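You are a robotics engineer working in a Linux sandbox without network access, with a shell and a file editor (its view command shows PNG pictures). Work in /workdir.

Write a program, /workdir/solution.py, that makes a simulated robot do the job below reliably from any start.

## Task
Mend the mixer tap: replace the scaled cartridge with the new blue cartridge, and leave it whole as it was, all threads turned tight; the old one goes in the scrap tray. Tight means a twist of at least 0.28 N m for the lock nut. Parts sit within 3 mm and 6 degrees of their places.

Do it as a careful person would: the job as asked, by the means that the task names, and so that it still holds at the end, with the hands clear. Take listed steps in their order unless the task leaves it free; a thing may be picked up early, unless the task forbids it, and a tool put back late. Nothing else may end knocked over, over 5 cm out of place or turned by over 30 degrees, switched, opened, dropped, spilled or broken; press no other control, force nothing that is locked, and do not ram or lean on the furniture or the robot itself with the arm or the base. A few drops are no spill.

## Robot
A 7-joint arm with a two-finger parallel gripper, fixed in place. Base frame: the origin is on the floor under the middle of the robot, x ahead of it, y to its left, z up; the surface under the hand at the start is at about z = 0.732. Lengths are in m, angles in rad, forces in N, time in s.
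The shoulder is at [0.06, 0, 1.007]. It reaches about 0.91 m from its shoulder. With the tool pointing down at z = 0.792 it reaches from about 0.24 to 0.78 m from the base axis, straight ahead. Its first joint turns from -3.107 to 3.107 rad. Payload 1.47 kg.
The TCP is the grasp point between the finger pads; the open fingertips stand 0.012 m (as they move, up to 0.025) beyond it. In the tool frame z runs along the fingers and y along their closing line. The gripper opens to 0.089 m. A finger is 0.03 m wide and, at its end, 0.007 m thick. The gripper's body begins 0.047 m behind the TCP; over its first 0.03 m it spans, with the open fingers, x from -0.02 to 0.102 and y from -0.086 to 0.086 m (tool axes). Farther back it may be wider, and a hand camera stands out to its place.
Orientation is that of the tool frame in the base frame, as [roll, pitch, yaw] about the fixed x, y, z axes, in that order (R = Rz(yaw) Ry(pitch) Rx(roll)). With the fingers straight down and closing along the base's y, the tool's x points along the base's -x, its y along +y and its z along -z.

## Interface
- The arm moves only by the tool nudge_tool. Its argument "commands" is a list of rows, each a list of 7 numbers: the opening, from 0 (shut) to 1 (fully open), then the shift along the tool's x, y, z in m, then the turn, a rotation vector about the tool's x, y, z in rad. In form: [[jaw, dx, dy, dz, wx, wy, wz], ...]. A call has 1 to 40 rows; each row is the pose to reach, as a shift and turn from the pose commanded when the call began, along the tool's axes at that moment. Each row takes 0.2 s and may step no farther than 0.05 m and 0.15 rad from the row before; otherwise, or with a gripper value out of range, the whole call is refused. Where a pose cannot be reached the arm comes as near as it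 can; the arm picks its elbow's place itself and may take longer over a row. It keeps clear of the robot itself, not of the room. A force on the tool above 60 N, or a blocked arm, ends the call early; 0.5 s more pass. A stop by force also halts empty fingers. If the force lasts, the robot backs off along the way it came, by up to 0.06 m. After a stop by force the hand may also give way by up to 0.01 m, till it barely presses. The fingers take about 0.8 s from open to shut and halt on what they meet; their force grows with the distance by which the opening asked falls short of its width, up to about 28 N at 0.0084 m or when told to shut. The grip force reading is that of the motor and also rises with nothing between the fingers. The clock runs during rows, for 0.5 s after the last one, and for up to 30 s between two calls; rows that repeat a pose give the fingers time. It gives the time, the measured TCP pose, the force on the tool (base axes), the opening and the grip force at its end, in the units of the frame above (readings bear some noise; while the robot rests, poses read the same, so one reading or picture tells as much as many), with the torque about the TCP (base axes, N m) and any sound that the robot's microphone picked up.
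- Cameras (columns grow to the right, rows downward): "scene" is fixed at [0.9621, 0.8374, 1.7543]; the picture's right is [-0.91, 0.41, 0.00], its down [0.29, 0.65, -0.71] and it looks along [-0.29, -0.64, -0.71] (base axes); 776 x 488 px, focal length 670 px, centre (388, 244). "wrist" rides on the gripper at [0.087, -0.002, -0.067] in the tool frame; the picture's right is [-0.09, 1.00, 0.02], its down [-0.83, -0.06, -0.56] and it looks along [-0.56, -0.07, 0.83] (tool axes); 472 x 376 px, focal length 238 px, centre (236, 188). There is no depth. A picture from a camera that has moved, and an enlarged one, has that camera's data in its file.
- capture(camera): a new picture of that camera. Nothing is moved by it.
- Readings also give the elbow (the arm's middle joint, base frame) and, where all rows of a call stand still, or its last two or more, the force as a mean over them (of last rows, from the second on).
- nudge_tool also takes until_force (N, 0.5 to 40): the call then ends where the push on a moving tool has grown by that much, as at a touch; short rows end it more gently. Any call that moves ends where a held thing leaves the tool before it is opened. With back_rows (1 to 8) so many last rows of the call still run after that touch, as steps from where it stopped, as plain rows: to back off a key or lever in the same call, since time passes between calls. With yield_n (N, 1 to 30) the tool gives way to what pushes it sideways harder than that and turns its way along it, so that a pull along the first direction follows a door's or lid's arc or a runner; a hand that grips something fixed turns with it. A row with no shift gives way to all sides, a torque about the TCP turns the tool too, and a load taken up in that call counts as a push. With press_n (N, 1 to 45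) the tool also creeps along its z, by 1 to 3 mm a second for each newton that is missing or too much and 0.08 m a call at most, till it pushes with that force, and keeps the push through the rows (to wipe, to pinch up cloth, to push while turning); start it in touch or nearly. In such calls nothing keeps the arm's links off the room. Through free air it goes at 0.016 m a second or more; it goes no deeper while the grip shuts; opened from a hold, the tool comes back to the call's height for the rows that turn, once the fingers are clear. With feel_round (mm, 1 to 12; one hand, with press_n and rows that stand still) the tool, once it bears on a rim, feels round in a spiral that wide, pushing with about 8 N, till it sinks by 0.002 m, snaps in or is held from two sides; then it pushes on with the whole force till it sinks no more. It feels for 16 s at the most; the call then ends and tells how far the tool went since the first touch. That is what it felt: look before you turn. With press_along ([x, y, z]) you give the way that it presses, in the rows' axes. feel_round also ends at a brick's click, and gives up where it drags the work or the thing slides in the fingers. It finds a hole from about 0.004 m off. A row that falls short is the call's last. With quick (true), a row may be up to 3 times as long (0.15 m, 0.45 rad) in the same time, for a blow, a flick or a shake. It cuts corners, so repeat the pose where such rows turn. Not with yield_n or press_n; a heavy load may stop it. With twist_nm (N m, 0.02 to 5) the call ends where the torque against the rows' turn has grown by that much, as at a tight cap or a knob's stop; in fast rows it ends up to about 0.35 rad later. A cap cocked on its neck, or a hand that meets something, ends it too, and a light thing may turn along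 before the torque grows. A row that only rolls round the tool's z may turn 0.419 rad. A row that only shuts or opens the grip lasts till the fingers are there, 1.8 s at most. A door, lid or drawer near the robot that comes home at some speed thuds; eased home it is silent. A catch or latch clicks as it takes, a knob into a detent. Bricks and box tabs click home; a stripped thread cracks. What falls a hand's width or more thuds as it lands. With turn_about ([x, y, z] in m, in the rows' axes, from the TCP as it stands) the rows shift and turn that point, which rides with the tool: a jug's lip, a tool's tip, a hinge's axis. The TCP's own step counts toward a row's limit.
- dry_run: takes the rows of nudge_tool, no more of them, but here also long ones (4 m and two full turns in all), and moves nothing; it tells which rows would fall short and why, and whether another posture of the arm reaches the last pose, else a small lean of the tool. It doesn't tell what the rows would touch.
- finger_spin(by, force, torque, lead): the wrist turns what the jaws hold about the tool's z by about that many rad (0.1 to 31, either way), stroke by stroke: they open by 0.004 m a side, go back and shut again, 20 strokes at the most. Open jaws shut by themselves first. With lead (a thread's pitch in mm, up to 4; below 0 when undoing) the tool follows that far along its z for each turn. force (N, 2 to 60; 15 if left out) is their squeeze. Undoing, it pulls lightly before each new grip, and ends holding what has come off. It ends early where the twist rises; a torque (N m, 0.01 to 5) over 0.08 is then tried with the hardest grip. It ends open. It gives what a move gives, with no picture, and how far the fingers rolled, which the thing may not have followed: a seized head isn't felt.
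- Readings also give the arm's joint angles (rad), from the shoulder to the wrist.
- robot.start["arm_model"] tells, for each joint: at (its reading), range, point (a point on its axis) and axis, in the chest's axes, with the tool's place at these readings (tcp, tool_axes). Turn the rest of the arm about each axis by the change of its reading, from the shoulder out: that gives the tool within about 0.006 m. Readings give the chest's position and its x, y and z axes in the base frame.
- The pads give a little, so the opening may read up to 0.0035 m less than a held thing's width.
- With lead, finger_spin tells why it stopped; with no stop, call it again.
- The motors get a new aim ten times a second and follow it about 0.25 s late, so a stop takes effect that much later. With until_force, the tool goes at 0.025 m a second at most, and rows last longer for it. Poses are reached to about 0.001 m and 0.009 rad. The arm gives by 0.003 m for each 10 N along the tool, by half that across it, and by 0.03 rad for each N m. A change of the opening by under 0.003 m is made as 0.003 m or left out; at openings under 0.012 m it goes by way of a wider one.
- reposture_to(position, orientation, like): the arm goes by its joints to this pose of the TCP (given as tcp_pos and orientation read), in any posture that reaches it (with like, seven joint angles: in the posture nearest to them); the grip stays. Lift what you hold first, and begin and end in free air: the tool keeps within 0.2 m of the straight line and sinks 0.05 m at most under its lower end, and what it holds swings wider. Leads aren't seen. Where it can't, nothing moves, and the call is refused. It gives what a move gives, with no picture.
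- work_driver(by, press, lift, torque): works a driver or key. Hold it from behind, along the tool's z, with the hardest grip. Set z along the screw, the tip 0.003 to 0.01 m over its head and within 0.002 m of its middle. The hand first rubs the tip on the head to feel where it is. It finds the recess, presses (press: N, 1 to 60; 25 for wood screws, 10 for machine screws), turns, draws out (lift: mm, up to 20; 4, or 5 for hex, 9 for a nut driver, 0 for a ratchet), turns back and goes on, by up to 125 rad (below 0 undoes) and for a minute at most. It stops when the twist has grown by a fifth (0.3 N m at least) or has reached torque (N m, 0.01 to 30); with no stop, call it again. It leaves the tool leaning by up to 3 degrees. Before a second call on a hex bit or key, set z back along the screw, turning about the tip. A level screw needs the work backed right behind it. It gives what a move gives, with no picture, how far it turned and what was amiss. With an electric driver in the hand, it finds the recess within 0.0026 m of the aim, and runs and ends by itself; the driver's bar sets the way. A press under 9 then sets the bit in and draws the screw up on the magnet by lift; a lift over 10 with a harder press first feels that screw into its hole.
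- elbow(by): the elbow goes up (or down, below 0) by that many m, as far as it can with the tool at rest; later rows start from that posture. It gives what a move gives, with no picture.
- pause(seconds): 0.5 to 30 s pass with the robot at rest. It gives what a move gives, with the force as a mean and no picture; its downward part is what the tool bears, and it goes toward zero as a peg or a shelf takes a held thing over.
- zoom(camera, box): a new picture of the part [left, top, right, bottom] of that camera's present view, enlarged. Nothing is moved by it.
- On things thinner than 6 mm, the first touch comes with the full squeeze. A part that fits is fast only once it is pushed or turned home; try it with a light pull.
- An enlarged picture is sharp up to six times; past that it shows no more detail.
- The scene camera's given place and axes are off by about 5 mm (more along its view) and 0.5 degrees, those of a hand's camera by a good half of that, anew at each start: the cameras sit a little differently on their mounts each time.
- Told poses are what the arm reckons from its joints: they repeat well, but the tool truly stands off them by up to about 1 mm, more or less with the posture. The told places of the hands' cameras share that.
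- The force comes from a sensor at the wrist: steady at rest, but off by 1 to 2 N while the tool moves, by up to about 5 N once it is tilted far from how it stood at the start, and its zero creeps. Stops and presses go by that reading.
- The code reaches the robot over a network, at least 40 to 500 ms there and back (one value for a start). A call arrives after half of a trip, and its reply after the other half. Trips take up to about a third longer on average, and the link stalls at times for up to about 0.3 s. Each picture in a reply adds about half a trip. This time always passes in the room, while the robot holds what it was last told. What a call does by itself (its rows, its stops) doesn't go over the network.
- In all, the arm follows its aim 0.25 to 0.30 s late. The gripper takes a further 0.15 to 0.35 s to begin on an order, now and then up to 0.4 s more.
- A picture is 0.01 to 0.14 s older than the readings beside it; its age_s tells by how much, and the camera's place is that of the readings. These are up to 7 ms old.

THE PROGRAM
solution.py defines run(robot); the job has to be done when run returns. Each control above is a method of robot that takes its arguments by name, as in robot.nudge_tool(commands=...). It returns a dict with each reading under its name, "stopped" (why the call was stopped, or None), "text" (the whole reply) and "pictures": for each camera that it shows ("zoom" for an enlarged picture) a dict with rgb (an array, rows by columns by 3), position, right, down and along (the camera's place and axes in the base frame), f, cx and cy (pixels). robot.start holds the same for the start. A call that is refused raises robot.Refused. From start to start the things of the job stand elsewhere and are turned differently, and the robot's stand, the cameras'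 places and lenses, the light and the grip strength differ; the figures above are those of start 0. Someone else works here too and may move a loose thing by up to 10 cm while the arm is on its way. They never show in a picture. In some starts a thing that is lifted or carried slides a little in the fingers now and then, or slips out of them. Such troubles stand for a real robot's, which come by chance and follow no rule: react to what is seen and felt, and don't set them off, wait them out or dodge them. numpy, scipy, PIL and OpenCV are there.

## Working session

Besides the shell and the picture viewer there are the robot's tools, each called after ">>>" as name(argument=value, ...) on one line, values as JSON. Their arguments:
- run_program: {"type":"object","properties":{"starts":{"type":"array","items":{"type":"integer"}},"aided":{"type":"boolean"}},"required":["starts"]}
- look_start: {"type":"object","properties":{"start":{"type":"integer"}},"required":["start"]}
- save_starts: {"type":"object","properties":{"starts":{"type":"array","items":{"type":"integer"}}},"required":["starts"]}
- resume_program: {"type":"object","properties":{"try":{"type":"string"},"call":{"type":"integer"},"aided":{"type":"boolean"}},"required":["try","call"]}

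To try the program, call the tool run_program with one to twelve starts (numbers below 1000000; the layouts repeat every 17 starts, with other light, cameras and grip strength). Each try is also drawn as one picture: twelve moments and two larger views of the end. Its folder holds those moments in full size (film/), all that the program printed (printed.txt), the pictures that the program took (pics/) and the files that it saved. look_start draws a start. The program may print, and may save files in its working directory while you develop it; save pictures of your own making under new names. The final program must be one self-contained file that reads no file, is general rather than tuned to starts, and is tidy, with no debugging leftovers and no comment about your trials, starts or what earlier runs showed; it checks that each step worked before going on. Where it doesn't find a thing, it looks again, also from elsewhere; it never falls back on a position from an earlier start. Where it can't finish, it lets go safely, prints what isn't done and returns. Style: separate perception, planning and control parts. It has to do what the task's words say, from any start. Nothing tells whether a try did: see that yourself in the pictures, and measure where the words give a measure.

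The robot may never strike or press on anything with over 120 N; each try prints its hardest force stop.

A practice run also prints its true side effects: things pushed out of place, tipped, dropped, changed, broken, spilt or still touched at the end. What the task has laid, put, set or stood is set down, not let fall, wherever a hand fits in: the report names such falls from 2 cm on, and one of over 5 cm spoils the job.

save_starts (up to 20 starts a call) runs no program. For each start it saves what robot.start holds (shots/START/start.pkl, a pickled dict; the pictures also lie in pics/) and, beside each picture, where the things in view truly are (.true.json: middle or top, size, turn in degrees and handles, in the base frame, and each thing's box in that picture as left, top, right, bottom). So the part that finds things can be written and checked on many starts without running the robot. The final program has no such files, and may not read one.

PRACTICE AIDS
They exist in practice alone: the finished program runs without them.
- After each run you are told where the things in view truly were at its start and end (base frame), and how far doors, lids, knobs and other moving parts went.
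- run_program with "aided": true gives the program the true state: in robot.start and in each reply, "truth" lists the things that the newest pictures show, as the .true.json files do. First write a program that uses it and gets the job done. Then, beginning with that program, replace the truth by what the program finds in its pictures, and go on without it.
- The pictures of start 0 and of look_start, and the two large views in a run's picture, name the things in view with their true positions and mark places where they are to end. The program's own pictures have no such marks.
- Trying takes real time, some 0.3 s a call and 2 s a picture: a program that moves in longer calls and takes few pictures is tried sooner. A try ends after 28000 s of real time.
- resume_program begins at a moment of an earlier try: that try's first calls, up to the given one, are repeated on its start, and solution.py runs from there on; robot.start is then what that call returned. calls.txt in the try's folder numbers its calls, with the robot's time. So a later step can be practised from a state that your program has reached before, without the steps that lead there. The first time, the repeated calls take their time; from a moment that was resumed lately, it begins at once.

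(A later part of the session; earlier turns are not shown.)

```bash
cd /workdir && cat src/e_job.py src/z_run.py
```

```text
# ----------------------------------------------------------------------------
# Control: handling the parts
# ----------------------------------------------------------------------------

STROKE = math.radians(300)      # of the wrist, on the lock nut
LIGHT_PULL = 6.5                # N; well under what lifts the tap
TIGHT_TWIST, LEAST_TWIST = 0.48, 0.36
BESIDE_STEM = 0.0245            # from the tap's axis to shut fingers that press on the dome
ATTEMPTS = 8


class Fitter:
    """Takes parts off the tap or the table, and puts them where they belong."""

    def __init__(self, scout):
        self.scout, self.arm, self.hand, self.bench = scout, scout.arm, scout.hand, scout.bench
        self.planner = Planner(self.bench)
        self.shunned = []

    def transfer(self, part, deliver):
        """Take a part from wherever it is and deliver it, starting over after a mishap."""
        self.shunned = []
        for attempts_left in reversed(range(ATTEMPTS)):
            try:
                if self.hand.held is None:
                    self.take(part)
                return deliver()
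            except Mishap:
                if not attempts_left:
                    raise
                self.back_out()

    def back_out(self):
        """Get the hand into free air, leaving behind a part that is caught in the tap."""
        arm, hand = self.arm, self.hand
        try:
            if hand.held is not None and not arm.empty:
                pose = hand.held_pose
                if self.bench.on_tap(pose) and self.height_over(hand.held.entry) < -0.008:
                    arm.relax()
                    hand.release()
            arm.move(arm.position + 0.01 * UP, step=0.006)
            arm.rise(hand.clear_height(), step=0.012)
        except Mishap:
            pass
        if hand.held is not None and arm.empty:
            hand.release()

    def height_over(self, level):
        """How far the held part's foot is over a height that counts from the board."""
        return self.hand.held_pose.position[2] - self.bench.tap.position[2] - level

    def tap_yaw(self):
        return facing(self.bench.tap.position, self.bench.tap.yaw)

    # Taking a part

    def take(self, part):
        arm, hand, bench = self.arm, self.hand, self.bench
        if part.seated:
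            self.reach_into_tap(part)
        else:
            self.reach_for(part)
        on_tap = bench.on_tap(part.pose)
        hand.grip(part)
        if on_tap:
            arm.relax()
            if part is bench.nut:
                self.unscrew_nut()
            self.draw_off()
        else:
            arm.slide(0.008, LIGHT_PULL)
        if arm.force[2] < -5:
            arm.relax()
            hand.release()
            raise Mishap(f"the {part.name} did not come free")
        arm.rise(hand.clear_height(), step=0.02)
        self.scout.check_hold()

    def reach_into_tap(self, part):
        """Put the open fingers round a part that sits in its place."""
        self.scout.track_tap()
        yaw = azimuth(part.pose.position) - STROKE / 2 if part is self.bench.nut else self.tap_yaw()
        goal = self.planner.grip_point(part, part.pose, tool_axes(yaw))
        self.hand.travel(goal, yaw)
        self.arm.set_opening(part.grip_width + FINGER_GAP)
        self.arm.close_in(goal)

    def reach_for(self, part):
        """Put the open fingers round a loose part, making sure of it on the way down."""
        arm = self.arm
        if part.astray:
            self.scout.find(part)
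        yaw, lean = self.planner.approach(part, part.pose, self.shunned)
        axes = tool_axes(yaw, lean)

        def goal():
            if not self.scout.check_place(part):
                raise Mishap(f"the {part.name} is not where it was")
            return self.planner.grip_point(part, part.pose, axes)

        self.shunned.append(yaw)
        self.hand.travel(self.planner.grip_point(part, part.pose, axes), yaw, lean)
        arm.set_opening(part.grip_width + FINGER_GAP)
        arm.close_in(goal() + (part.height - part.grip_height + 0.012) * UP, axes)
        arm.tare()
        arm.feel(goal() - arm.position, force=4, step=0.004)
        if np.linalg.norm(goal() - arm.position) > 0.0045:
            raise Mishap(f"the fingers did not get round the {part.name}")
        self.shunned.pop()

    def draw_off(self):
        """Pull the held part off the tap; wiggle it where a plain pull would lift the tap."""
        arm, hand, part = self.arm, self.hand, self.hand.held
        if part in (self.bench.lever, self.bench.dome):
            arm.slide(0.003, 30)
        stuck, side = 0, 1
        self.scout.check_hold()
        while stuck < 7:
            height = self.height_over(part.entry)
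            if height > 0 or arm.slide(-height, LIGHT_PULL, step=0.0025):
                arm.relax()
                return
            if hand.in_hand.position[2] > part.grip_height + 0.034:
                self.regrip_lower()
            elif stuck % 3 < 2 or part is self.bench.lever:
                arm.waggle(arm.aim - 0.05 * UP, 0.025 * arm.aim_axes[:, 0], (1, 1, -1, -1) * 9)
            else:
                side = -side
                arm.waggle(arm.aim, 0.12 * side * UP, (1, 1, 0, -1, -1, 0) * 2)
            self.scout.check_hold()
            stuck = stuck + 1 if self.height_over(part.entry) < height + 0.0008 else 0
        raise Mishap(f"the {part.name} did not come off")

    def regrip_lower(self):
        arm, part = self.arm, self.hand.held
        arm.relax()
        self.hand.release()
        arm.close_in(self.planner.grip_point(part, part.pose, arm.aim_axes))
        self.hand.grip(part)
        arm.relax()

    def unscrew_nut(self):
        arm, axis, loose = self.arm, self.bench.tap.position, False
        for _ in range(10):
            if arm.slide(0.004, 3.5):
                return
            arm.relax()
            if arm.yaw > azimuth(axis):
                self.regrip_nut(azimuth(axis) - STROKE / 2)
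            if not loose:
                self.loosen_nut()
            loose = not arm.screw(axis, azimuth(axis) + STROKE / 2 - arm.yaw, PITCH, 0.25, twist_nm=0.25)
            arm.relax()
        raise Mishap("the lock nut did not come off")

    def loosen_nut(self):
        """Break the nut loose, bearing down so that the tap does not turn along on the board."""
        arm, axis = self.arm, self.bench.tap.position
        for force in (7, 16, 24):
            arm.slide(-0.0015, force)
            arm.screw(axis, 0.35, PITCH, 0.05)
            if abs(arm.torque[2]) < 0.2:
                return arm.relax()
            arm.screw(axis, -0.25, PITCH, 0.05)
        raise Mishap("the lock nut did not come loose")

    def regrip_nut(self, yaw):
        """Let go of the nut in its thread, turn the wrist back and grip it again."""
        arm, bench = self.arm, self.bench
        goal = self.planner.grip_point(bench.nut, bench.seat(bench.nut), tool_axes(yaw)) + 0.0015 * UP
        self.hand.release()
        arm.move(goal + 0.006 * UP, tool_axes(arm.yaw))
        arm.screw(goal, yaw - arm.yaw, 0.0, 0.39)
        arm.close_in(goal, tool_axes(yaw))
        foot = np.clip(bench.nut.pose.position[2], bench.seat(bench.nut).position[2], bench.level(RIM)[2])
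        bench.nut.pose = Pose.upright(at_height(goal, foot))
        self.hand.grip(bench.nut)
        arm.relax()

    def square_tap(self):
        """Where the work has turned the bare tap on the board, turn it back by its body."""
        arm, bench = self.arm, self.bench
        self.scout.track_tap()
        back = wrap(bench.first_yaw - bench.tap.yaw)
        if abs(back) < 0.2:
            return
        width = bench.dome.grip_width
        self.hand.travel(bench.tap.position, self.tap_yaw() - back / 2)
        arm.set_opening(width + FINGER_GAP)
        arm.close_in(bench.level(RIM - 0.018) + finger_length(width) * UP)
        arm.set_opening(0)
        arm.screw(bench.tap.position, back, 0.0, 0.03)
        arm.set_opening(width + FINGER_GAP)
        bench.place_tap(Pose.upright(bench.tap.position, bench.first_yaw))
        self.scout.track_tap()

    # Setting a part down

    def bring(self, foot, yaw):
        """Bring the held part down to hang upright at foot, allowing for slides on the way."""
        arm, hand = self.arm, self.hand
        tool = holding_pose(hand.in_hand, foot, yaw())
        hand.travel(tool.position, yaw(), math.asin(tool.axes[2, 0]))
        seen = self.scout.check_hold()
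        for _ in range(4):
            tool, before = holding_pose(hand.in_hand, foot, yaw()), hand.in_hand
            arm.move(within_reach(at_height(tool.position, arm.aim[2]), tool.axes), tool.axes)
            arm.close_in(tool.position)
            seen = self.scout.check_hold() or seen
            if (np.linalg.norm(hand.in_hand.position - before.position) < 0.001
                    and np.linalg.norm(hand.in_hand.axes[:, 2] - before.axes[:, 2]) < 0.02):
                break
        arm.tare()
        return seen

    def set_down(self, spot, yaw):
        arm, part = self.arm, self.hand.held
        self.bring(spot + 0.026 * UP, lambda: yaw)
        if not arm.feel(-0.044 * UP) or self.hand.held_pose.position[2] > spot[2] + 0.013:
            raise Mishap(f"the {part.name} found no level ground")
        self.hand.release()
        arm.move(arm.aim + (part.height - part.grip_height + 0.02) * UP, step=0.015)
        if not self.scout.check_place(part):
            self.scout.find(part)

    def park(self):
        self.set_down(*self.planner.parking_spot(self.hand.held, self.hand.in_hand))

    def scrap(self):
        bench = self.bench
        self.hold_well(0.2)
        self.scout.find_tray()
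        yaw, _ = self.planner.approach(bench.old, Pose.upright(bench.tray))
        self.set_down(bench.tray, yaw)
        if not self.scrapped():
            raise Mishap("the old cartridge is not in the tray")

    def scrapped(self):
        """Look whether the old cartridge is in the tray."""
        old = self.bench.old
        self.scout.find_tray()
        if not self.scout.check_place(old):
            self.scout.find(old)
        return apart(old.middle(old.pose), self.bench.tray) < 0.028

    # Putting a part into the tap

    def hold_well(self, most_askew):
        """Where the part sits askew or far out in the fingers, set it down and take it anew."""
        in_hand, part = self.hand.in_hand, self.hand.held
        gripped = in_hand.apply(part.grip_height * UP)
        if (math.pi - in_hand.tilt > most_askew or abs(gripped[0]) > 0.009
                or gripped[2] > finger_length(part.grip_width) + 0.007):
            self.park()
            self.take(part)

    def enter(self, yaw, deep_enough, most_askew):
        """Lower the held part into the tap till it bears; where it catches, try round about."""
        arm, bench, part = self.arm, self.bench, self.hand.held
        self.hold_well(most_askew)
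        self.scout.track_tap(None if part is bench.nut else yaw(), arm.lean)
        if not self.bring(bench.tap.position + part.entry * UP, yaw):
            self.park()
            raise Mishap(f"the {part.name} could not be made out in the hand")
        if math.pi - self.hand.in_hand.tilt > most_askew + 0.02:
            raise Mishap(f"the {part.name} sits askew in the hand")
        start = arm.aim
        for k in range(7):
            if k:
                arm.move(at_height(arm.aim, start[2]), step=0.006)
                arm.move(start + 0.0013 * heading(k * math.tau / 6))
            for _ in range(3):
                arm.feel((deep_enough - part.seat - 0.005 - self.height_over(part.seat)) * UP)
                if self.height_over(deep_enough) < 0:
                    return
                if not arm.slide(-0.002, 6, step=0.002):
                    break
        arm.move(at_height(arm.aim, start[2]), step=0.006)
        raise Mishap(f"the {part.name} did not go into its place")

    def feel_top(self, part, above, aside=0.0, opening=0.0):
        """How much higher than in its place a part's top is felt, so far aside of its axis."""
        arm = self.arm
        top = self.bench.seat(part).apply(part.height * UP) + aside * heading(arm.yaw)
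        arm.move(at_height(top, arm.aim[2]))
        return arm.touch(top + above * UP, opening, above + 0.006) - top[2]

    def press_home(self, part, force, aside=0.0):
        """Press on a part's top with the shut fingers; gives how high it then stands."""
        arm = self.arm
        above = part.pose.position[2] - self.bench.seat(part).position[2] + 0.008
        high = self.feel_top(part, above, aside)
        start = arm.aim
        arm.move(start - TOUCH_RETREAT * UP)
        arm.slide(-high - 0.004, force, step=0.003)
        arm.move(at_height(start, arm.position[2] + 0.008), step=0.008)
        return self.feel_top(part, max(high, 0) + 0.004, aside)

    def leave_in_tap(self):
        """Let go of the part, and come upright over the tap."""
        self.arm.relax()
        self.scout.check_hold()
        self.hand.release()
        self.hand.travel(self.bench.tap.position, self.arm.yaw)

    def settle(self, part):
        part.seated, part.pose = True, self.bench.seat(part)

    def insert_cartridge(self):
        arm, bench, part = self.arm, self.bench, self.bench.new
        rim = RIM * bench.scale

        def yaw():
            return azimuth(bench.tap.position) if self.hand.in_hand.axes[0, 2] > 0.1 else self.tap_yaw()

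        chosen = yaw()
        self.enter(lambda: chosen, rim - 0.002, 0.75)
        tips = arm.position[2] - finger_length(arm.opening) - 0.015 * abs(math.sin(arm.lean))
        arm.slide(bench.level(RIM)[2] + 0.004 - tips, 42)
        self.leave_in_tap()
        for force, limit in ((22, 0.0006), (42, 0.001), (42, 0.002)):
            if self.press_home(part, force) < limit:
                return self.settle(part)
        part.astray = not part.seated
        raise Mishap("the new cartridge did not go home")

    def screw_on_nut(self):
        arm, bench, nut = self.arm, self.bench, self.bench.nut
        self.enter(lambda: azimuth(bench.tap.position) + STROKE / 2, RIM * bench.scale + 0.003, 0.07)
        axis = bench.tap.position
        arm.move(arm.aim - 0.002 * UP)
        for stroke in range(7):
            if stroke:
                self.regrip_nut(azimuth(axis) + STROKE / 2)
            home = arm.screw(axis, -STROKE, PITCH, 0.25 if stroke < 2 else 0.08, twist_nm=0.22)
            tight = home and self.tighten_nut()
            if tight:
                break
        self.hand.release()
        arm.move(bench.level(0.145) + 0.025 * UP, tool_axes(arm.yaw))
        if not tight or self.feel_top(nut, 0.009, opening=0.031 * bench.scale) > 0.002:
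            raise Mishap("the lock nut did not tighten")
        self.settle(nut)
        with suppress(Mishap):
            self.square_tap()

    def tighten_nut(self):
        """Turn the nut on in small steps; says whether it bore the twist that makes it tight."""
        arm, axis, borne = self.arm, self.bench.tap.position, 0.0
        for attempt in range(3):
            if attempt or arm.yaw < azimuth(axis) - STROKE / 2 + 0.4:
                self.regrip_nut(azimuth(axis) + 0.17 * attempt)
            arm.relax()
            arm.slide(-0.002, 9)    # so that the tap does not turn along on the board
            for _ in range(14):
                arm.screw(axis, -0.035, 0.0, 0.036)
                borne = max(borne, arm.torque[2])
                if borne > TIGHT_TWIST:
                    return True
        return borne > LEAST_TWIST

    def push_on(self):
        """Push the dome or the lever on, turned as it was, till it snaps home."""
        arm, bench, part = self.arm, self.bench, self.hand.held

        def yaw():
            outward = azimuth(bench.tap.position)
            wanted = wrap(bench.seat(part).yaw + self.hand.in_hand.yaw - outward)
            return outward + (np.clip(wanted, -2.5, 2.5) if part is bench.dome else wanted)

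        snaps = arm.snaps
        self.enter(yaw, part.seat + 0.004, 0.14)
        if arm.snaps == snaps:
            arm.slide(-self.height_over(part.seat) - 0.002, 21, step=0.003)
        self.leave_in_tap()
        aside = BESIDE_STEM if part is bench.dome else 0.0
        high = self.feel_top(part, 0.006, aside) if arm.snaps > snaps else math.inf
        for side in (1, -1, 1):
            if arm.snaps == snaps:
                high = self.press_home(part, 42, side * aside)
        if high > (0.0025 if arm.snaps > snaps else 0.0005):
            raise Mishap(f"the {part.name} did not snap home")
        self.settle(part)
        view = self.scout.track_tap()
        if part is bench.lever:
            pose = self.scout.finder.with_handle(view, bench.seat(part))
            if pose is not None and abs(wrap(pose.yaw - bench.seat(part).yaw)) > 0.07:
                raise Mishap("the lever sits turned")


# ----------------------------------------------------------------------------
# The job
# ----------------------------------------------------------------------------


class Job:
    def __init__(self, robot):
        self.arm = Arm(robot)
        self.scout = Scout(self.arm, Eyes(robot, self.arm))
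        self.fitter = None
        self.troubles = (Failure, Mishap, robot.Refused)

    def get_ready(self):
        try:
            self.scout.explore()
        except Mishap:
            self.scout.explore()
        self.fitter = Fitter(self.scout)

    def steps(self):
        bench, fitter = self.scout.bench, self.fitter
        return [("take off the lever", bench.lever, fitter.park),
                ("take off the dome", bench.dome, fitter.park),
                ("unscrew the lock nut", bench.nut, fitter.park),
                ("put the old cartridge in the tray", bench.old, fitter.scrap),
                ("insert the new cartridge", bench.new, fitter.insert_cartridge),
                ("screw the lock nut tight", bench.nut, fitter.screw_on_nut),
                ("push on the dome", bench.dome, fitter.push_on),
                ("push on the lever", bench.lever, fitter.push_on)]

    def withdraw(self):
        """Set down whatever is still held, and lift the open hand clear."""
        with suppress(*self.troubles):
            if self.arm.gripping:
                self.fitter.back_out()
            if self.arm.gripping:
                self.fitter.park()
        with suppress(*self.troubles):
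            if self.arm.gripping:
                self.arm.feel(-0.3 * UP, step=0.005)
        with suppress(*self.troubles):
            if self.arm.gripping:
                self.scout.hand.release()
            self.arm.rise(SURVEY_Z)

    def run(self):
        left = [("mend the tap",)]
        try:
            self.get_ready()
            left = self.steps()
            while left:
                self.fitter.transfer(*left[0][1:])
                left.pop(0)
            left = self.steps()[3:4]
            if not self.fitter.scrapped():
                self.fitter.transfer(*left[0][1:])
            print("The tap is mended.")
        except self.troubles as trouble:
            print(f"Stopped: {trouble}. Not done: {'; '.join(step[0] for step in left)}.")
        self.withdraw()


def run(robot):
    Job(robot).run()
```

```bash
cd /workdir && cat src/b_dots.py src/b_map.py
```

```text
# ----------------------------------------------------------------------------
# Perception
# ----------------------------------------------------------------------------


class View:
    """A picture with its camera; a hand picture also keeps the tool's pose."""

    def __init__(self, picture, tool=None):
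        self.rgb = np.asarray(picture["rgb"])
        self.f = float(picture["f"])
        self.centre = np.array([picture["cx"], picture["cy"]], float) - 0.5
        self.told_position = np.array(picture["position"], float)
        axes = np.array([picture[k] for k in ("right", "down", "along")], float).T
        self.told_axes = Rotation.from_matrix(axes).as_matrix()
        self.tool = tool
        self.position, self.axes = self.told_position, self.told_axes

    def correct(self, mount_error):
        """Apply a shift and a turn (tool axes) of the hand camera on its bracket."""
        if self.tool is not None:
            axes = self.tool[1]
            self.position = self.told_position + axes @ mount_error[:3]
            self.axes = turn(axes @ mount_error[3:]) @ self.told_axes
        return self

    def depth(self, points):
        return (points - self.position) @ self.axes[:, 2]

    def project(self, points):
        local = (points - self.position) @ self.axes
        return self.centre + self.f * local[..., :2] / np.maximum(local[..., 2:], 1e-3)

    def on_level(self, pixels, z):
        """The points at height z that these pixels show."""
        flat = (np.asarray(pixels, float) - self.centre) / self.f
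        rays = np.concatenate([flat, np.ones_like(flat[..., :1])], -1) @ self.axes.T
        return self.position + rays * (z - self.position[2]) / np.minimum(rays[..., 2:], -1e-3)

    def holds(self, pixels, margin=1):
        rows, cols = self.rgb.shape[:2]
        u, v = pixels[..., 0], pixels[..., 1]
        return (u >= margin) & (v >= margin) & (u < cols - 1 - margin) & (v < rows - 1 - margin)


def sample(image, pixels):
    """Bilinear samples of an image at an array of (column, row) places."""
    grid = np.asarray(pixels, np.float32).reshape(-1, 2)
    width = 1024
    padded = np.zeros((-(-len(grid) // width) * width, 2), np.float32)
    padded[:len(grid)] = grid
    values = cv2.remap(image, padded.reshape(-1, width, 2), None, cv2.INTER_LINEAR,
                       borderMode=cv2.BORDER_REPLICATE)
    values = values.reshape((-1,) + image.shape[2:])[:len(grid)]
    return values.reshape(np.shape(pixels)[:-1] + image.shape[2:])


def blur(image, sigma):
    return cv2.GaussianBlur(np.asarray(image, np.float32), (0, 0), sigma)


def log_chroma(rgb):
    level = np.log(np.asarray(rgb, np.float32) + 8)
    return np.stack([level[..., 1] - level[..., 0], level[..., 1] - level[..., 2]], -1)


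def find_board(view):
    """The rough pose of the board: the patch of its size that is greener than its border."""
    steps = np.arange(-1.1, 1.1, 0.01)
    distance = np.hypot(steps[None, :], steps[:, None])
    smooth = blur(view.rgb, 1.5)
    best_score, best = 0.08, None

    def total(image, size):
        return cv2.boxFilter(image, -1, size, normalize=False, borderType=cv2.BORDER_CONSTANT)

    for angle in np.radians(np.arange(0, 180, 7.5)):
        points = (at_height(SHOULDER, ROUGH_TABLE_Z) + steps[None, :, None] * heading(angle)
                  + steps[:, None, None] * heading(angle + math.pi / 2))
        pixels = view.project(points)
        rgb = sample(smooth, pixels)
        lit = (view.holds(pixels) & (rgb.max(-1) > 70)).astype(np.float32)
        green = np.clip(log_chroma(rgb)[..., 0], -0.3, 0.25) * lit
        inside, inside_count = total(green, (53, 27)), total(lit, (53, 27))
        border = total(green, (69, 41)) - total(green, (59, 31))
        border_count = total(lit, (69, 41)) - total(lit, (59, 31))
        score = ((inside / (inside_count + 1) - border / (border_count + 1))
                 * np.minimum(inside_count / 1000, 1) * np.minimum(border_count / 500, 1))
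        score[(distance < 0.35) | (distance > 0.9)] = 0
        peak = np.unravel_index(np.argmax(score), score.shape)
        if score[peak] > best_score:
            best_score, best = score[peak], Pose.upright(points[peak], angle)
    return best


def colour_spots(tint, size):
    """Small spots (pixel radius: size) that stand out of a tint image on all sides."""
    smooth = blur(tint, 0.3 * size + 0.3)
    ring = np.zeros((2 * round(2.0 * size) + 3,) * 2, np.uint8)
    cv2.circle(ring, (len(ring) // 2,) * 2, round(2.0 * size) + 1, 1)
    standout = smooth - cv2.dilate(smooth, ring)
    peaks = (standout >= ndimage.maximum_filter(standout, 2 * round(size) + 1)) & (standout > 8)
    rows, cols = np.nonzero(peaks)
    spots, fine, half = [], blur(tint, 0.7), len(ring) // 2
    for k in np.argsort(-standout[rows, cols])[:12]:
        v, u = rows[k], cols[k]
        if not (half <= v < len(tint) - half and half <= u < tint.shape[1] - half):
            continue
        patch = fine[v - half:v + half + 1, u - half:u + half + 1]
        ground = np.median(patch[ring > 0])
        cover = np.clip(((patch - ground) / (smooth[v, u] - ground) - 0.3) / 0.3, 0, 1)
        labels = ndimage.label(cover > 0)[0]
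        cover = cover * (labels == labels[half, half])
        if 0.5 * size ** 2 < cover.sum() < 9 * size ** 2:
            dv, du = ndimage.center_of_mass(cover)
            spots.append((np.array([u + du - half, v + dv - half]), standout[v, u]))
    return spots


def find_dots(view, near, reach, scale=None):
    """Pixels of the red and the blue dot on the lever's hub, sought near a point."""
    rgb = view.rgb.astype(np.float32)
    size = max(1.5, DOT_RADIUS * (scale or 0.95) * view.f / max(view.depth(near), 0.03))
    reds = colour_spots(rgb[..., 0] - (rgb[..., 1] + rgb[..., 2]) / 2, size)
    blues = colour_spots(rgb[..., 2] - (rgb[..., 0] + rgb[..., 1]) / 2, size)
    best_score, best = 0, None
    for red, red_strength in reds:
        for blue, blue_strength in blues:
            ends = view.on_level([red, blue], near[2])
            gap = np.linalg.norm(ends[0] - ends[1]) / (DOT_GAP * (scale or 0.95))
            score = red_strength * blue_strength
            if (abs(gap - 1) < 0.25 and np.linalg.norm(ends.mean(0) - near) < reach
                    and score > best_score):
                best_score, best = score, np.array([red, blue])
    return best



def lever_dots(hub, yaw, gap):
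    across = heading(yaw - math.pi / 2) * gap / 2
    return np.array([hub + across, hub - across])


def calibrate(sightings, guess, hub_z=None):
    """Fit hub (3), handle yaw, dot gap and the hand camera's mount error (6) to the dots seen."""
    def residuals(x):
        terms = [x[5:8] / 0.004, x[8:] / 0.006, [] if hub_z is None else [(x[2] - hub_z) / 5e-5]]
        for view, pixels in sightings:
            miss = view.correct(x[5:]).project(lever_dots(x[:3], x[3], x[4])) - pixels
            terms.append(miss.ravel() * view.depth(x[:3]) / view.f / 2e-4)
        return np.concatenate(terms)

    return optimize.least_squares(residuals, guess, x_scale=0.001, loss="soft_l1").x


def red_mask(rgb):
    red, green, blue = np.moveaxis(np.asarray(rgb, np.float32), -1, 0)
    return (red > 1.6 * green + 10) & (green - blue < 0.33 * (red - blue))


def blue_mask(rgb):
    red, green, blue = np.moveaxis(np.asarray(rgb, np.float32), -1, 0)
    return (blue > 1.7 * red + 12) & (blue > 1.15 * green + 5)


def coloured_things(view, mask, z, least_area):
    """Middles, at height z, of the patches of a mask; the largest comes first."""
    labels, count = ndimage.label(ndimage.binary_opening(mask))
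    found = []
    for index in range(1, count + 1):
        rows, cols = np.nonzero(labels == index)
        if len(rows) < 12:
            continue
        outline = view.on_level(cv2.convexHull(np.c_[cols, rows].astype(np.float32))[:, 0], z)
        moments = cv2.moments((1000 * outline[:, :2]).astype(np.float32))
        if least_area < moments["m00"] * 1e-6 < 12 * least_area:
            middle = np.array([moments["m10"], moments["m01"]]) / moments["m00"] / 1000
            found.append((moments["m00"], at_height(middle, z)))
    return [middle for _, middle in sorted(found, key=lambda item: -item[0])]


def ground_masks(view, board):
    """Which pixels have the colour of the board, and which that of the table round it."""
    rgb = blur(view.rgb, 1.0)
    chroma, brightness = log_chroma(rgb), rgb.mean(-1)
    pixels = np.moveaxis(np.indices(brightness.shape)[::-1], 0, -1)
    local = np.abs(board.inverse().apply(view.on_level(pixels, board.position[2])))
    beyond = np.maximum(local[..., 0] - 0.28, local[..., 1] - 0.14)
    warmth = chroma[..., 1] - chroma[..., 0]
    on_board = (beyond < -0.03) & (brightness > 60) & (chroma[..., 0] > 0)
    on_table = (beyond > 0.03) & (beyond < 0.2) & (brightness > 60) & (warmth > 0.25)
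    masks = []
    for region, spread in ((on_board, (0.14, 0.13)), (on_table, (0.17, 0.24))):
        if region.sum() < 200:
            masks.append(np.zeros(brightness.shape, bool))
            continue
        typical = np.median(chroma[region], 0)
        masks.append((np.linalg.norm((chroma - typical) / spread, axis=-1) < 1)
                     & (brightness > 0.45 * np.median(brightness[region])))
    green, wood = masks
    greenness = np.median(chroma[green][:, 0]) if green.any() else 0
    warmness = np.median(warmth[wood]) if wood.any() else 0
    return green & (chroma[..., 0] > 0.4 * greenness), wood & (warmth > 0.55 * warmness)


class TableMap:
    """A grid that tells where bare board and bare table were seen."""
    CELL, HALF = 0.004, 150

    def __init__(self, views, board):
        self.board_z = board.position[2]
        self.corner = board.position[:2] - self.CELL * self.HALF
        steps = self.CELL * np.arange(2 * self.HALF + 1)
        self.cells = self.corner + np.stack(np.meshgrid(steps, steps), -1)
        layers = np.zeros((2,) + self.cells.shape[:2], bool)
        for view in views:
            for layer, mask, drop in zip(layers, ground_masks(view, board), (0, BOARD_THICKNESS)):
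                level = np.full(layer.shape + (1,), self.board_z - drop)
                pixels = view.project(np.concatenate([self.cells, level], -1))
                layer |= view.holds(pixels) & (sample(mask.astype(np.float32), pixels) > 0.5)
        self.board = largest_patch(ndimage.binary_opening(layers[0], iterations=2))
        self.table = ndimage.binary_opening(layers[1] & ~self.board, iterations=2)
        self.bare = largest_patch(ndimage.binary_closing(self.board | self.table, iterations=2))
        self.on_board = np.zeros(self.board.shape, np.uint8)
        if self.board.any():
            box = cv2.boxPoints(cv2.minAreaRect(np.argwhere(self.board)[:, ::-1].copy()))
            cv2.fillConvexPoly(self.on_board, np.int32(np.round(box)), 1)

    def read(self, layer, points):
        return sample(layer.astype(np.float32), (points[..., :2] - self.corner) / self.CELL)

    def support(self, point):
        """The height of the ground at a point."""
        return self.board_z - BOARD_THICKNESS * float(self.read(self.on_board, point) < 0.5)

    def distance_from(self, mask):
        """Signed distance from the cells of a mask."""
        return self.CELL * (ndimage.distance_transform_edt(~mask)
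                            - ndimage.distance_transform_edt(mask))

    def near_line(self, start, end, reach):
        along = end[:2] - start[:2]
        share = np.clip((self.cells - start[:2]) @ along / (along @ along + 1e-12), 0, 1)
        return np.linalg.norm(self.cells - start[:2] - share[..., None] * along, axis=-1) < reach


def largest_patch(mask):
    labels, count = ndimage.label(mask)
    return labels == 1 + np.argmax(np.bincount(labels.ravel())[1:]) if count else mask
```

```bash
cd /workdir && cat src/b_fit.py src/b_find.py; cat src/x_dev.py src/x_drop.py
```

```text
class Edges:
    """How far each pixel of a view lies from the nearest edge of each direction."""
    DIRECTIONS = 12

    def __init__(self, view):
        self.view = view
        smooth = blur(view.rgb, 1.0)
        gain = 20 / np.sqrt(blur(view.rgb.max(-1), 4.0) + 10)
        du, dv = (cv2.Sobel(smooth, -1, *order) for order in ((1, 0), (0, 1)))
        strongest = np.argmax(du ** 2 + dv ** 2, -1)[..., None]
        du, dv = (np.take_along_axis(d, strongest, -1)[..., 0] * gain for d in (du, dv))
        edge = cv2.Canny(np.int16(du), np.int16(dv), 25, 50, L2gradient=True) > 0
        direction = np.arctan2(du, -dv) * self.DIRECTIONS / math.pi
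        self.distance = np.vstack([
            cv2.distanceTransform(np.uint8(~edge | (abs(wrap(direction - k, self.DIRECTIONS)) > 1.1)),
                                  cv2.DIST_L2, 5) for k in range(self.DIRECTIONS)])

    def agreement(self, points, tangents, tolerance):
        """From 0 to 1 for each point: does an edge run along it, within tolerance (m)?"""
        view = self.view
        local, along = (points - view.position) @ view.axes, tangents @ view.axes
        depth = np.maximum(local[..., 2:], 0.01)
        flat = local[..., :2] / depth
        pixels = view.centre + view.f * flat
        run = along[..., :2] - flat * along[..., 2:]
        layer = np.rint(np.arctan2(run[..., 1], run[..., 0]) * self.DIRECTIONS / math.pi)
        inside = view.holds(pixels)
        pixels[..., 1] += len(view.rgb) * (layer % self.DIRECTIONS)
        reach = 1.0 + (tolerance * view.f / depth[..., 0]) ** 2
        return inside / (1 + sample(self.distance, pixels) ** 2 / reach) ** 2


def circle(r, h, count, lobe=0.0):
    """Points and tangents of a level ring, with twelve lobes of a relative depth."""
    angle = (np.arange(count) + 0.5) * math.tau / count
    ring = r * (1 + lobe * np.cos(12 * angle)) * np.exp(1j * angle)
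    run = 1j * ring - 12 * r * lobe * np.sin(12 * angle) * np.exp(1j * angle)
    return np.c_[ring.real, ring.imag, np.full(count, h)], np.c_[run.real, run.imag, np.zeros(count)]


def line(start, run, count):
    """Points and tangents of a straight edge."""
    return start + (np.arange(count)[:, None] + 0.5) / max(count, 1) * run, np.tile(run, (count, 1))


class Shape:
    """One or more turned parts on a common axis, each given as (profile, height of its foot)."""
    SPACING, CELL, LOBE_DEPTH = 1.5, 0.1, 0.024

    def __init__(self, stack, scale):
        self.size = scale / 1000
        self.profiles = [np.add(profile, [0, foot / self.size, 0, 0]) for profile, foot in stack]
        section = np.zeros((1750, 300), np.uint8)
        for profile in self.profiles:
            cv2.fillPoly(section, [np.int32(np.rint(profile[:, :2] / self.CELL + [0, 10]))], 1)
        self.section = cv2.erode(section, np.ones((5, 5), np.uint8))

    def contours(self, profile, eye):
        """The creases and silhouettes of one profile that face a place, in mm."""
        sides = np.roll(profile[:, :2], -1, 0) - profile[:, :2]
        normals = unit(np.c_[sides[:, 1], -sides[:, 0]])
        eye_r, eye_angle = math.hypot(*eye[:2]) + 1e-6, math.atan2(eye[1], eye[0])
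        for k, (r, h, is_edge, has_lobes) in enumerate(profile):
            if r == 0:
                continue
            count = max(24, int(math.tau * r / self.SPACING))
            points, tangents = circle(r, h, count, has_lobes * self.LOBE_DEPTH)
            to_eye = np.c_[unit(points[:, :2]) @ eye[:2] - r, np.full(count, eye[2] - h)]
            before, after = to_eye @ normals[k - 1] > 0, to_eye @ normals[k] > 0
            shown = before | after if is_edge else before != after
            yield points[shown], tangents[shown]
            if normals[k, 0] < 0.5:
                continue
            graze = (r - normals[k, 1] * (eye[2] - h) / normals[k, 0]) / eye_r
            count = int(sides[k, 1] * eye_r / math.hypot(eye_r, eye[2] - h) / self.SPACING)
            for side in (-1, 1) if abs(graze) < 1 else ():
                out = heading(eye_angle + side * math.acos(graze))
                yield line(r * out + h * UP, sides[k, 0] * out + sides[k, 1] * UP, count)

    def outline(self, eye):
        """Points and tangents of the edges that show from a place, all in the shape's frame."""
        eye = eye / self.size
        pieces = [piece for profile in self.profiles for piece in self.contours(profile, eye)]
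        points, tangents = (np.vstack(column) for column in zip(*pieces))
        rays = points[:, None] + np.geomspace(0.6, 100, 70)[:, None] * unit(eye - points)[:, None]
        cells = np.stack([np.hypot(rays[..., 0], rays[..., 1]), rays[..., 2]], -1) / self.CELL
        shown = ~sample(self.section, cells + [0, 10]).any(1)
        return points[shown] * self.size, tangents[shown]


class Plate:
    """The long edges of the tap's base plate."""

    def __init__(self, scale):
        sides = [line(scale * np.array([-0.055, y, PLATE_TOP]), [0.11 * scale, 0, 0], 50)
                 for y in (-0.0625, 0.0625)]
        self.edges = [np.vstack(column) for column in zip(*sides)]

    def outline(self, _eye):
        return self.edges


def moved_poses(pose, pivot, twists):
    """Positions and axes after shifts and turns (rows of six, base axes) about a pivot."""
    swings = turn(twists[:, 3:])
    return pivot + twists[:, :3] + swings @ (pose.position - pivot), swings @ pose.axes


def agreement(edges, shape, pose, positions, axes, tolerance, most=400):
    """How well the shape's outline lies on edges, for poses near the given one."""
    total = 0
    for seen in edges:
        points, tangents = shape.outline(pose.inverse().apply(seen.view.position))
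        stride = 1 + len(points) // most
        flip = axes.transpose(0, 2, 1)
        total += seen.agreement(points[::stride] @ flip + positions[:, None],
                                tangents[::stride] @ flip, tolerance).mean(1)
    return total / len(edges)


def fit_pose(edges, shape, guess, freedoms, pivot=None):
    """The best pose round a guess, and its agreement.

    Each freedom is a shift and a turn (base axes) of the size that the guess may be off by.
    A cloud of trial poses is drawn together again and again on the best of them.
    """
    pivot = guess.position if pivot is None else pivot
    freedoms, random = np.array(freedoms, float), np.random.default_rng(0)
    middle, spread, pose = np.zeros(len(freedoms)), np.eye(len(freedoms)), guess
    for count in [250 * len(freedoms)] * 3 + [60 * len(freedoms)] * 9:
        trials = random.multivariate_normal(middle, spread, count)
        twists = trials @ freedoms
        tolerance = 0.25 * np.linalg.norm(twists.std(0) * [1, 1, 1, 0.02, 0.02, 0.002])
        scores = agreement(edges, shape, pose, *moved_poses(guess, pivot, twists), tolerance,
                           120 if tolerance > 3e-4 else 400)
        best = trials[np.argsort(-scores)[:count // 10]]
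        middle, spread = best.mean(0), 0.9 * np.cov(best.T) + 0.15 * spread
        pose = Pose(*(a[0] for a in moved_poses(guess, pivot, middle[None] @ freedoms)))
    return pose, agreement(edges, shape, pose, pose.position[None], pose.axes[None], 3e-4)[0]


def shifts(*vectors):
    return [np.r_[vector, 0, 0, 0] for vector in vectors]


def turns(*vectors):
    return [np.r_[0, 0, 0, vector] for vector in vectors]


def likely_places(edges, shape, guess, reach, count):
    """The poses that agree best with a picture among those shifted level from a guess."""
    steps = np.arange(-reach, reach, 0.0022)
    offsets = np.stack(np.meshgrid(steps, steps, 0.0), -1).reshape(-1, 3)
    scores = agreement([edges], shape, guess, guess.position + offsets, guess.axes[None], 0.0013, 90)
    highest = ndimage.maximum_filter(scores.reshape(len(steps), -1), 9).ravel()
    peaks = np.argsort(-scores * (scores >= highest))[:count]
    return [(guess.shifted(offsets[k]), scores[k]) for k in peaks]


def attitudes(part):
    """Ways in which a part may have come to rest: upright, tipped, on its side, upside down."""
    tilts = [(0.0, 1), (0.5, 6), (math.pi / 2, 16)]
    if part.profile is not CARTRIDGE_PROFILE:
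        tilts += [(math.pi - 0.5, 6), (math.pi, 1)]
    return [turn(tilt * heading(math.tau * k / count)) for tilt, count in tilts for k in range(count)]


class Finder:
    """Finds the tap and its parts in hand pictures, by their outlines and colours."""

    def __init__(self, bench):
        self.bench = bench
        self.shapes = {part: Shape([(part.profile, 0.0)], bench.scale) for part in bench.parts}

    def with_handle(self, view, pose):
        """The lever's pose turned as its dots tell, or None if they don't show."""
        hub = pose.apply(self.bench.lever.height * UP)
        dots = find_dots(view, hub, 0.005, self.bench.scale)
        if dots is None:
            return None
        rays = view.on_level(dots, hub[2]) - view.position
        red, blue = rays * ((hub - view.position) @ pose.axes[:, 2] / (rays @ pose.axes[:, 2:]))
        across = (red - blue) @ pose.axes
        return pose * Pose.upright(np.zeros(3), math.atan2(across[1], across[0]) + math.pi / 2)

    def fit(self, edges, part, guess, freedoms):
        """A part's pose round a guess, and how well it agrees with the pictures."""
        bench, view = self.bench, edges[0].view
        if part is bench.nut:
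            freedoms = freedoms + turns(0.2 * guess.axes[:, 2])
        pose, score = fit_pose(edges, self.shapes[part], guess, freedoms, part.middle(guess))
        if bench.lowest(part, pose) < bench.tap.position[2] - 2 * BOARD_THICKNESS:
            return pose, 0.0
        if part is bench.lever:
            turned = (self.with_handle(seen.view, pose) for seen in edges)
            return next(((found, score) for found in turned if found is not None), (pose, 0.0))
        if part.profile is CARTRIDGE_PROFILE:
            body = pose.apply(np.linspace(0.05, 0.55, 12)[:, None] * part.height * UP)
            spots = view.project(body[:, None] + 0.011 * np.vstack([np.eye(3), -np.eye(3)]))
            if (blue_mask(sample(view.rgb, spots)).mean() > 0.2) != (part is bench.new):
                return pose, 0.0
        return pose, score

    def convincing(self, pose, score):
        """The tap hides some of a part that sits on it."""
        return score > (0.3 if self.bench.on_tap(pose) else 0.36)

    def in_hand(self, view, part, guess):
        """The pose in the tool's frame of a part between the fingers, or None."""
        edges, tool = [Edges(view)], Pose(*view.tool)
        x, y, z = tool.axes.T
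        best = (None, 0.0)
        for slid, tipped in ((0, 0), (0.006, 0), (0.003, 0.25), (0.003, -0.25), (0.014, 0)):
            start = tool * guess
            start = Pose(*(a[0] for a in moved_poses(start, part.middle(start),
                                                     np.r_[slid * z, tipped * y][None])))
            freedoms = shifts(0.0025 * x, 0.001 * y, 0.0025 * z) + turns(0.07 * y, 0.015 * x)
            best = max(best, self.fit(edges, part, start, freedoms), key=lambda found: found[1])
            if best[1] > 0.52:
                break
        return tool.inverse() * best[0] if best[1] > 0.3 else None

    def resting(self, view, part):
        """The pose of a part that should lie within millimetres of where it was, or None."""
        guess, freedoms = part.pose, shifts(*0.002 * LEVEL)
        if view.depth(guess.position) < 0.2:
            freedoms += shifts(0.001 * unit(view.position - guess.position)) + turns(*0.015 * LEVEL)
        pose, score = self.fit([Edges(view)], part, guess, freedoms)
        return pose if self.convincing(pose, score) else None

    def candidates(self, view, part, centre, reach):
        """Rough poses at which a part may lie within reach of a point, the likeliest first."""
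        bench, edges, shape = self.bench, Edges(view), self.shapes[part]
        ground = at_height(centre, bench.tap.position[2] - BOARD_THICKNESS / 2)
        guesses = [Pose.upright(at_height(centre, bench.level(top)[2]))
                   for top in (-BOARD_THICKNESS / 2, PLATE_TOP, SPOUT_TOP, RIM + 0.01)]
        for axes in attitudes(part)[1:]:
            rise = abs(axes[2, 2]) * part.height / 2 + math.hypot(*axes[:2, 2]) * part.radius
            guesses.append(Pose(ground + rise * UP - axes[:, 2] * part.height / 2, axes))
        rough = [found for guess in guesses for found in likely_places(edges, shape, guess, reach, 3)]
        rough[3:] = sorted(rough[3:], key=lambda found: -found[1] - 0.08 * (found[0].tilt < 0.1))
        rough = self.distinct(view, part, rough, 3)[:16]
        if apart(centre, bench.tap.position) < reach:
            rough += [(Pose.upright(bench.tap.position + foot * UP), 0.0)
                      for foot in (part.seat + 0.004, part.entry - 0.007)]
        fits = [self.fit([edges], part, pose, shifts(*0.0015 * LEVEL) + turns(*0.12 * np.eye(3))
                         + shifts(0.008 * unit(view.position - pose.position))) for pose, _ in rough]
        fits = sorted((found for found in fits if found[1] > 0.25), key=lambda found: -found[1])
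        return [pose for pose, _ in self.distinct(view, part, fits, 1)]

    @staticmethod
    def distinct(view, part, finds, most):
        """Thin out (pose, score) finds to so many for each place in the picture."""
        kept, rays = [], np.zeros((0, 3))
        for pose, score in finds:
            ray = unit(part.middle(pose) - view.position)
            if (np.linalg.norm(rays - ray, axis=1) < 0.05).sum() < most:
                kept.append((pose, score))
                rays = np.vstack([rays, ray])
        return kept

    def any_way_up(self, views, part, guess):
        """A part's pose from pictures taken from two sides, or None if it isn't there."""
        edges, middle = [Edges(view) for view in views], part.middle(guess)
        freedoms = shifts(*0.003 * LEVEL, 0.007 * UP) + turns(*0.12 * guess.axes.T[:2])
        best = self.fit(edges, part, guess, freedoms)
        middle = part.middle(best[0]) if best[1] > 0.25 else middle
        for axes in attitudes(part) if best[1] < 0.5 else [best[0].axes, best[0].axes * [1, -1, -1]]:
            start = Pose(middle - axes[:, 2] * part.height / 2, axes)
            freedoms = shifts(*0.002 * LEVEL, 0.005 * UP) + turns(*0.12 * axes.T[:2])
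            best = max(best, self.fit(edges, part, start, freedoms), key=lambda found: found[1])
        return best[0] if self.convincing(*best) else None

    def tap(self, view, reach):
        """The tap's pose within reach of where it was, or None."""
        bench, edges = self.bench, Edges(view)
        stack = [(BODY_PROFILE, 0.0)] + [(part.profile, part.seat) for part in bench.stack()]
        shape = Shape(stack, bench.scale)
        freedoms = shifts(*0.0012 * LEVEL) + turns(0.2 * UP) * (bench.stack()[:1] == [bench.nut])
        guesses = [bench.tap] + [pose for pose, _ in likely_places(edges, shape, bench.tap, reach, 2)]
        axis, score = max((fit_pose([edges], shape, guess, freedoms) for guess in guesses),
                          key=lambda found: found[1])
        if score < 0.3:
            return None
        pose = Pose(axis.position, bench.tap.axes)
        freedoms = shifts(0.001 * pose.axes[:, 1]) + turns(0.04 * UP)
        plate, score = max((fit_pose([edges], Plate(bench.scale),
                                     Pose.upright(pose.position, pose.yaw + angle), freedoms)
                            for angle in (0, -0.1, 0.1, -0.2, 0.2)), key=lambda found: found[1])
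        return Pose(pose.position, plate.axes) if score > 0.41 else pose


import pickle, traceback, sys, copy
np.set_printoptions(precision=4,suppress=True,linewidth=200)
NAMES={'lever':'tap lever','dome':'cover dome','nut':'lock nut','old cartridge':'scaled cartridge','new cartridge':'blue cartridge'}
class Spy:
    def __init__(s,robot):
        s.r=robot; s.start=robot.start; s.Refused=robot.Refused; s.truth={}; s.log=open('log.txt','w'); s.n=0; s.rec=[]; s.states=[]; s.job=None
    def __getattr__(s,name):
        def call(**kw):
            rep=getattr(s.r,name)(**kw); s.n+=1
            for t in rep.get('truth') or []: s.truth.setdefault(t['name'],{}).update(t,n=s.n)
            f=sys._getframe(1); st=[]
            while f and f.f_code.co_name!='<module>':
                if f.f_code.co_name not in('run','follow','move','go','w'): st.append(f.f_code.co_name)
                f=f.f_back
            skip=('t','tcp_pos','orientation','contact_force','wrist_torque','grip_width','gripper_force','joint angles','elbow','chest position','chest axes',"joints allow a turn about the tool's z of",'truth','mean force','stops so far')
            ex=' | '.join(l[:110] for l in rep['text'].split('\n') if l.split(':')[0] not in skip) if name not in('capture','zoom') else ''
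            print(s.n,name[:5],'<'.join(st[:4]),'t',rep.get('t'),'p',rep.get('tcp_pos'),'F',rep.get('contact_force'),'T',rep.get('wrist_torque'),'w',rep.get('grip_width'),'e',(rep.get('elbow') or [0,0,0])[2],ex,file=s.log,flush=True)
            return rep
        return call
    def note(s,*a): print('#',s.n,*[x if isinstance(x,str) else np.round(x,4) for x in a],file=s.log,flush=True)
def plain(x):
    if isinstance(x,View): return ('View',dict(x.__dict__,rgb=cv2.imencode('.png',x.rgb)[1]))
    if isinstance(x,Pose): return ('Pose',x.position.copy(),x.axes.copy())
    if isinstance(x,Part): return ('Part',x.name)
    if isinstance(x,list): return [plain(y) for y in x]
    return x
def bench_state(b): return dict(home=plain(Pose.upright(b.tap.position,b.first_yaw)),tap=plain(b.tap),scale=b.scale,tray=b.tray,parts=[(plain(p.pose),p.seated,p.astray,p.turned) for p in b.parts])
def instrument(spy):
    def hook(cls,name,after,before=None):
        f=getattr(cls,name)
        def w(self,*a,**k):
            b=before(self,*a) if before else None
            r=f(self,*a,**k); after(self,r,b,*a); return r
        setattr(cls,name,w)
    sc=[]
    global fit_pose
    fp=fit_pose
    def fit_pose(*a,**k):
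        r=fp(*a,**k); sc.append(r[1]); return r
    def show(p): return 'None' if p is None else '%.1f %.1f %.1f tilt %.1f yaw %.1f'%(*p.position*1000,math.degrees(p.tilt),math.degrees(p.yaw))
    for name in('in_hand','resting','candidates','any_way_up','tap'):
        def after(self,r,b,*a,name=name):
            spy.rec.append(dict(n=spy.n,fn=name,args=[plain(x) for x in a],res=plain(r),bench=b))
            part=next((x for x in a if isinstance(x,Part)),None); t=spy.truth.get(NAMES[part.name]) if part else None; ex=''
            if t and t['n']==spy.n and name!='in_hand': ex='TRUE %s tilt %s'%(t['centre'],t['tilt'])
            spy.note(name,part.name if part else '',' ; '.join(map(show,r[:3])) if isinstance(r,list) else show(r),'sc',' '.join('%d'%(x*100) for x in (sorted(sc)[::-1][:4] if name!='tap' else (max(sc[:2]),max(sc[2:]+[0])))),ex); sc.clear()
        hook(Finder,name,after,lambda self,*a:bench_state(self.bench))
    hook(Fitter,'feel_top',lambda s,r,b,part,*a:spy.note('TOP',part.name,r*1000))
    hook(Fitter,'enter',lambda s,r,b,*a:spy.note('CONTACT',s.hand.held.name,(s.hand.held_pose.position-s.bench.seat(s.hand.held).position)*1000,math.degrees(s.hand.held_pose.tilt)))
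    hook(Fitter,'tighten_nut',lambda s,r,b:spy.note('TWIST',s.arm.torque[2]))
    hook(Planner,'approach',lambda s,r,b,part,pose,*a:spy.note('approach',part.name,np.degrees([r[0]-azimuth(pose.position),r[1]]).round()))
    def mis(s,*a):
        e=sys.exc_info()[1]; spy.note('MISHAP',str(e)); print(spy.n,'mishap:',e,s.hand.held.name if s.hand.held else '')
    def state(s,*a):
        spy.states.append(dict(n=spy.n,bench=bench_state(s.bench),held=plain(s.hand.held),in_hand=plain(s.hand.in_hand),arm={k:copy.deepcopy(v) for k,v in s.arm.__dict__.items() if k not in('robot','reply')},mount=s.scout.eyes.mount_error,mount0=(s.scout.eyes.mount_position,s.scout.eyes.mount_axes),step=spy.step)); spy.note('STATE',spy.step)
    hook(Fitter,'back_out',lambda s,*a:state(s),mis)
    def nxt(s,*a): spy.step+=1; state(s)
    spy.step=-1
    hook(Fitter,'transfer',lambda *a:0,nxt)
def finish(spy,job):
    f=job.fitter
    pickle.dump(dict(rec=spy.rec,states=spy.states,ground=job.scout.bench and job.scout.bench.ground.__dict__,plan=f and (f.planner.from_unknown,f.planner.from_step),pics=spy.start['pictures']),open('rec.pkl','wb'))
def run(robot):
    spy=Spy(robot); instrument(spy); job=Job(spy)
    try: job.run()
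    except Exception: print(traceback.format_exc()[-700:])
    finally: finish(spy,job)

DROP_P=0.85
def inject(spy,job):
    rng=np.random.default_rng(int(abs(spy.start['pictures']['scene']['rgb'].sum()))%100000+SEED)
    S=dict(left=None,n=0,step=None)
    run0=Arm.run; grip0=Hand.grip
    def grip(self,part):
        grip0(self,part)
        if sys._getframe(1).f_code.co_name!='take': return
        if S['step']!=spy.step: S['step']=spy.step; S['n']=0
        S['n']+=1
        S['left']=rng.uniform(0.02,0.40) if S['n']<=NDROP and rng.random()<DROP_P else None
    Hand.grip=grip
    def run(self,poses,**stops):
        names=[]; f=sys._getframe(1)
        while f: names.append(f.f_code.co_name); f=f.f_back
        if self.gripping and S['left'] is not None and not stops and not {'slide','relax','screw','waggle'}&set(names):
            here=self.aim
            for k,(p,_) in enumerate(poses):
                S['left']-=np.linalg.norm(p-here); here=p
                if S['left']<0:
                    S['left']=None; part=job.scout.hand.held; poses=poses[:k+2]; w=(self.opening+0.012)/0.089
                    rows=[[self.jaw if i<k-1 else w,*(self.aim_axes.T@(p-self.aim)),*Rotation.from_matrix(self.aim_axes.T@a).as_rotvec()] for i,(p,a) in enumerate(poses+poses[-1:]*3)]
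                    self.reply=self.robot.nudge_tool(commands=np.array(rows[:40]).tolist())
                    self.aim,self.aim_axes=poses[-1]
                    spy.capture(camera='scene'); spy.capture(camera='wrist'); t=spy.truth.get(NAMES[part.name]); T=job.scout.bench.tap.inverse()
                    spy.note('DROP',part.name,(T.apply(job.scout.hand.held_pose.position)*1000).round(),'->',(T.apply(t['centre'])*1000).round() if t and t['n']>=spy.n-1 else 'unseen','tilt',str(t and t['tilt']))
                    return run0(self,[(self.aim+0.03*UP,self.aim_axes)]*3)
        return run0(self,poses,**stops)
    Arm.run=run
SEED,NDROP=0,2
def run(robot):
    spy=Spy(robot); instrument(spy); job=Job(spy); inject(spy,job)
    global print
    p0=print
    def print(*a,**k):
        if 'slipped' not in str(a) or k: p0(*a,**k)
    try: job.run()
    except Exception: print(traceback.format_exc()[-700:])
    finally: finish(spy,job)
```

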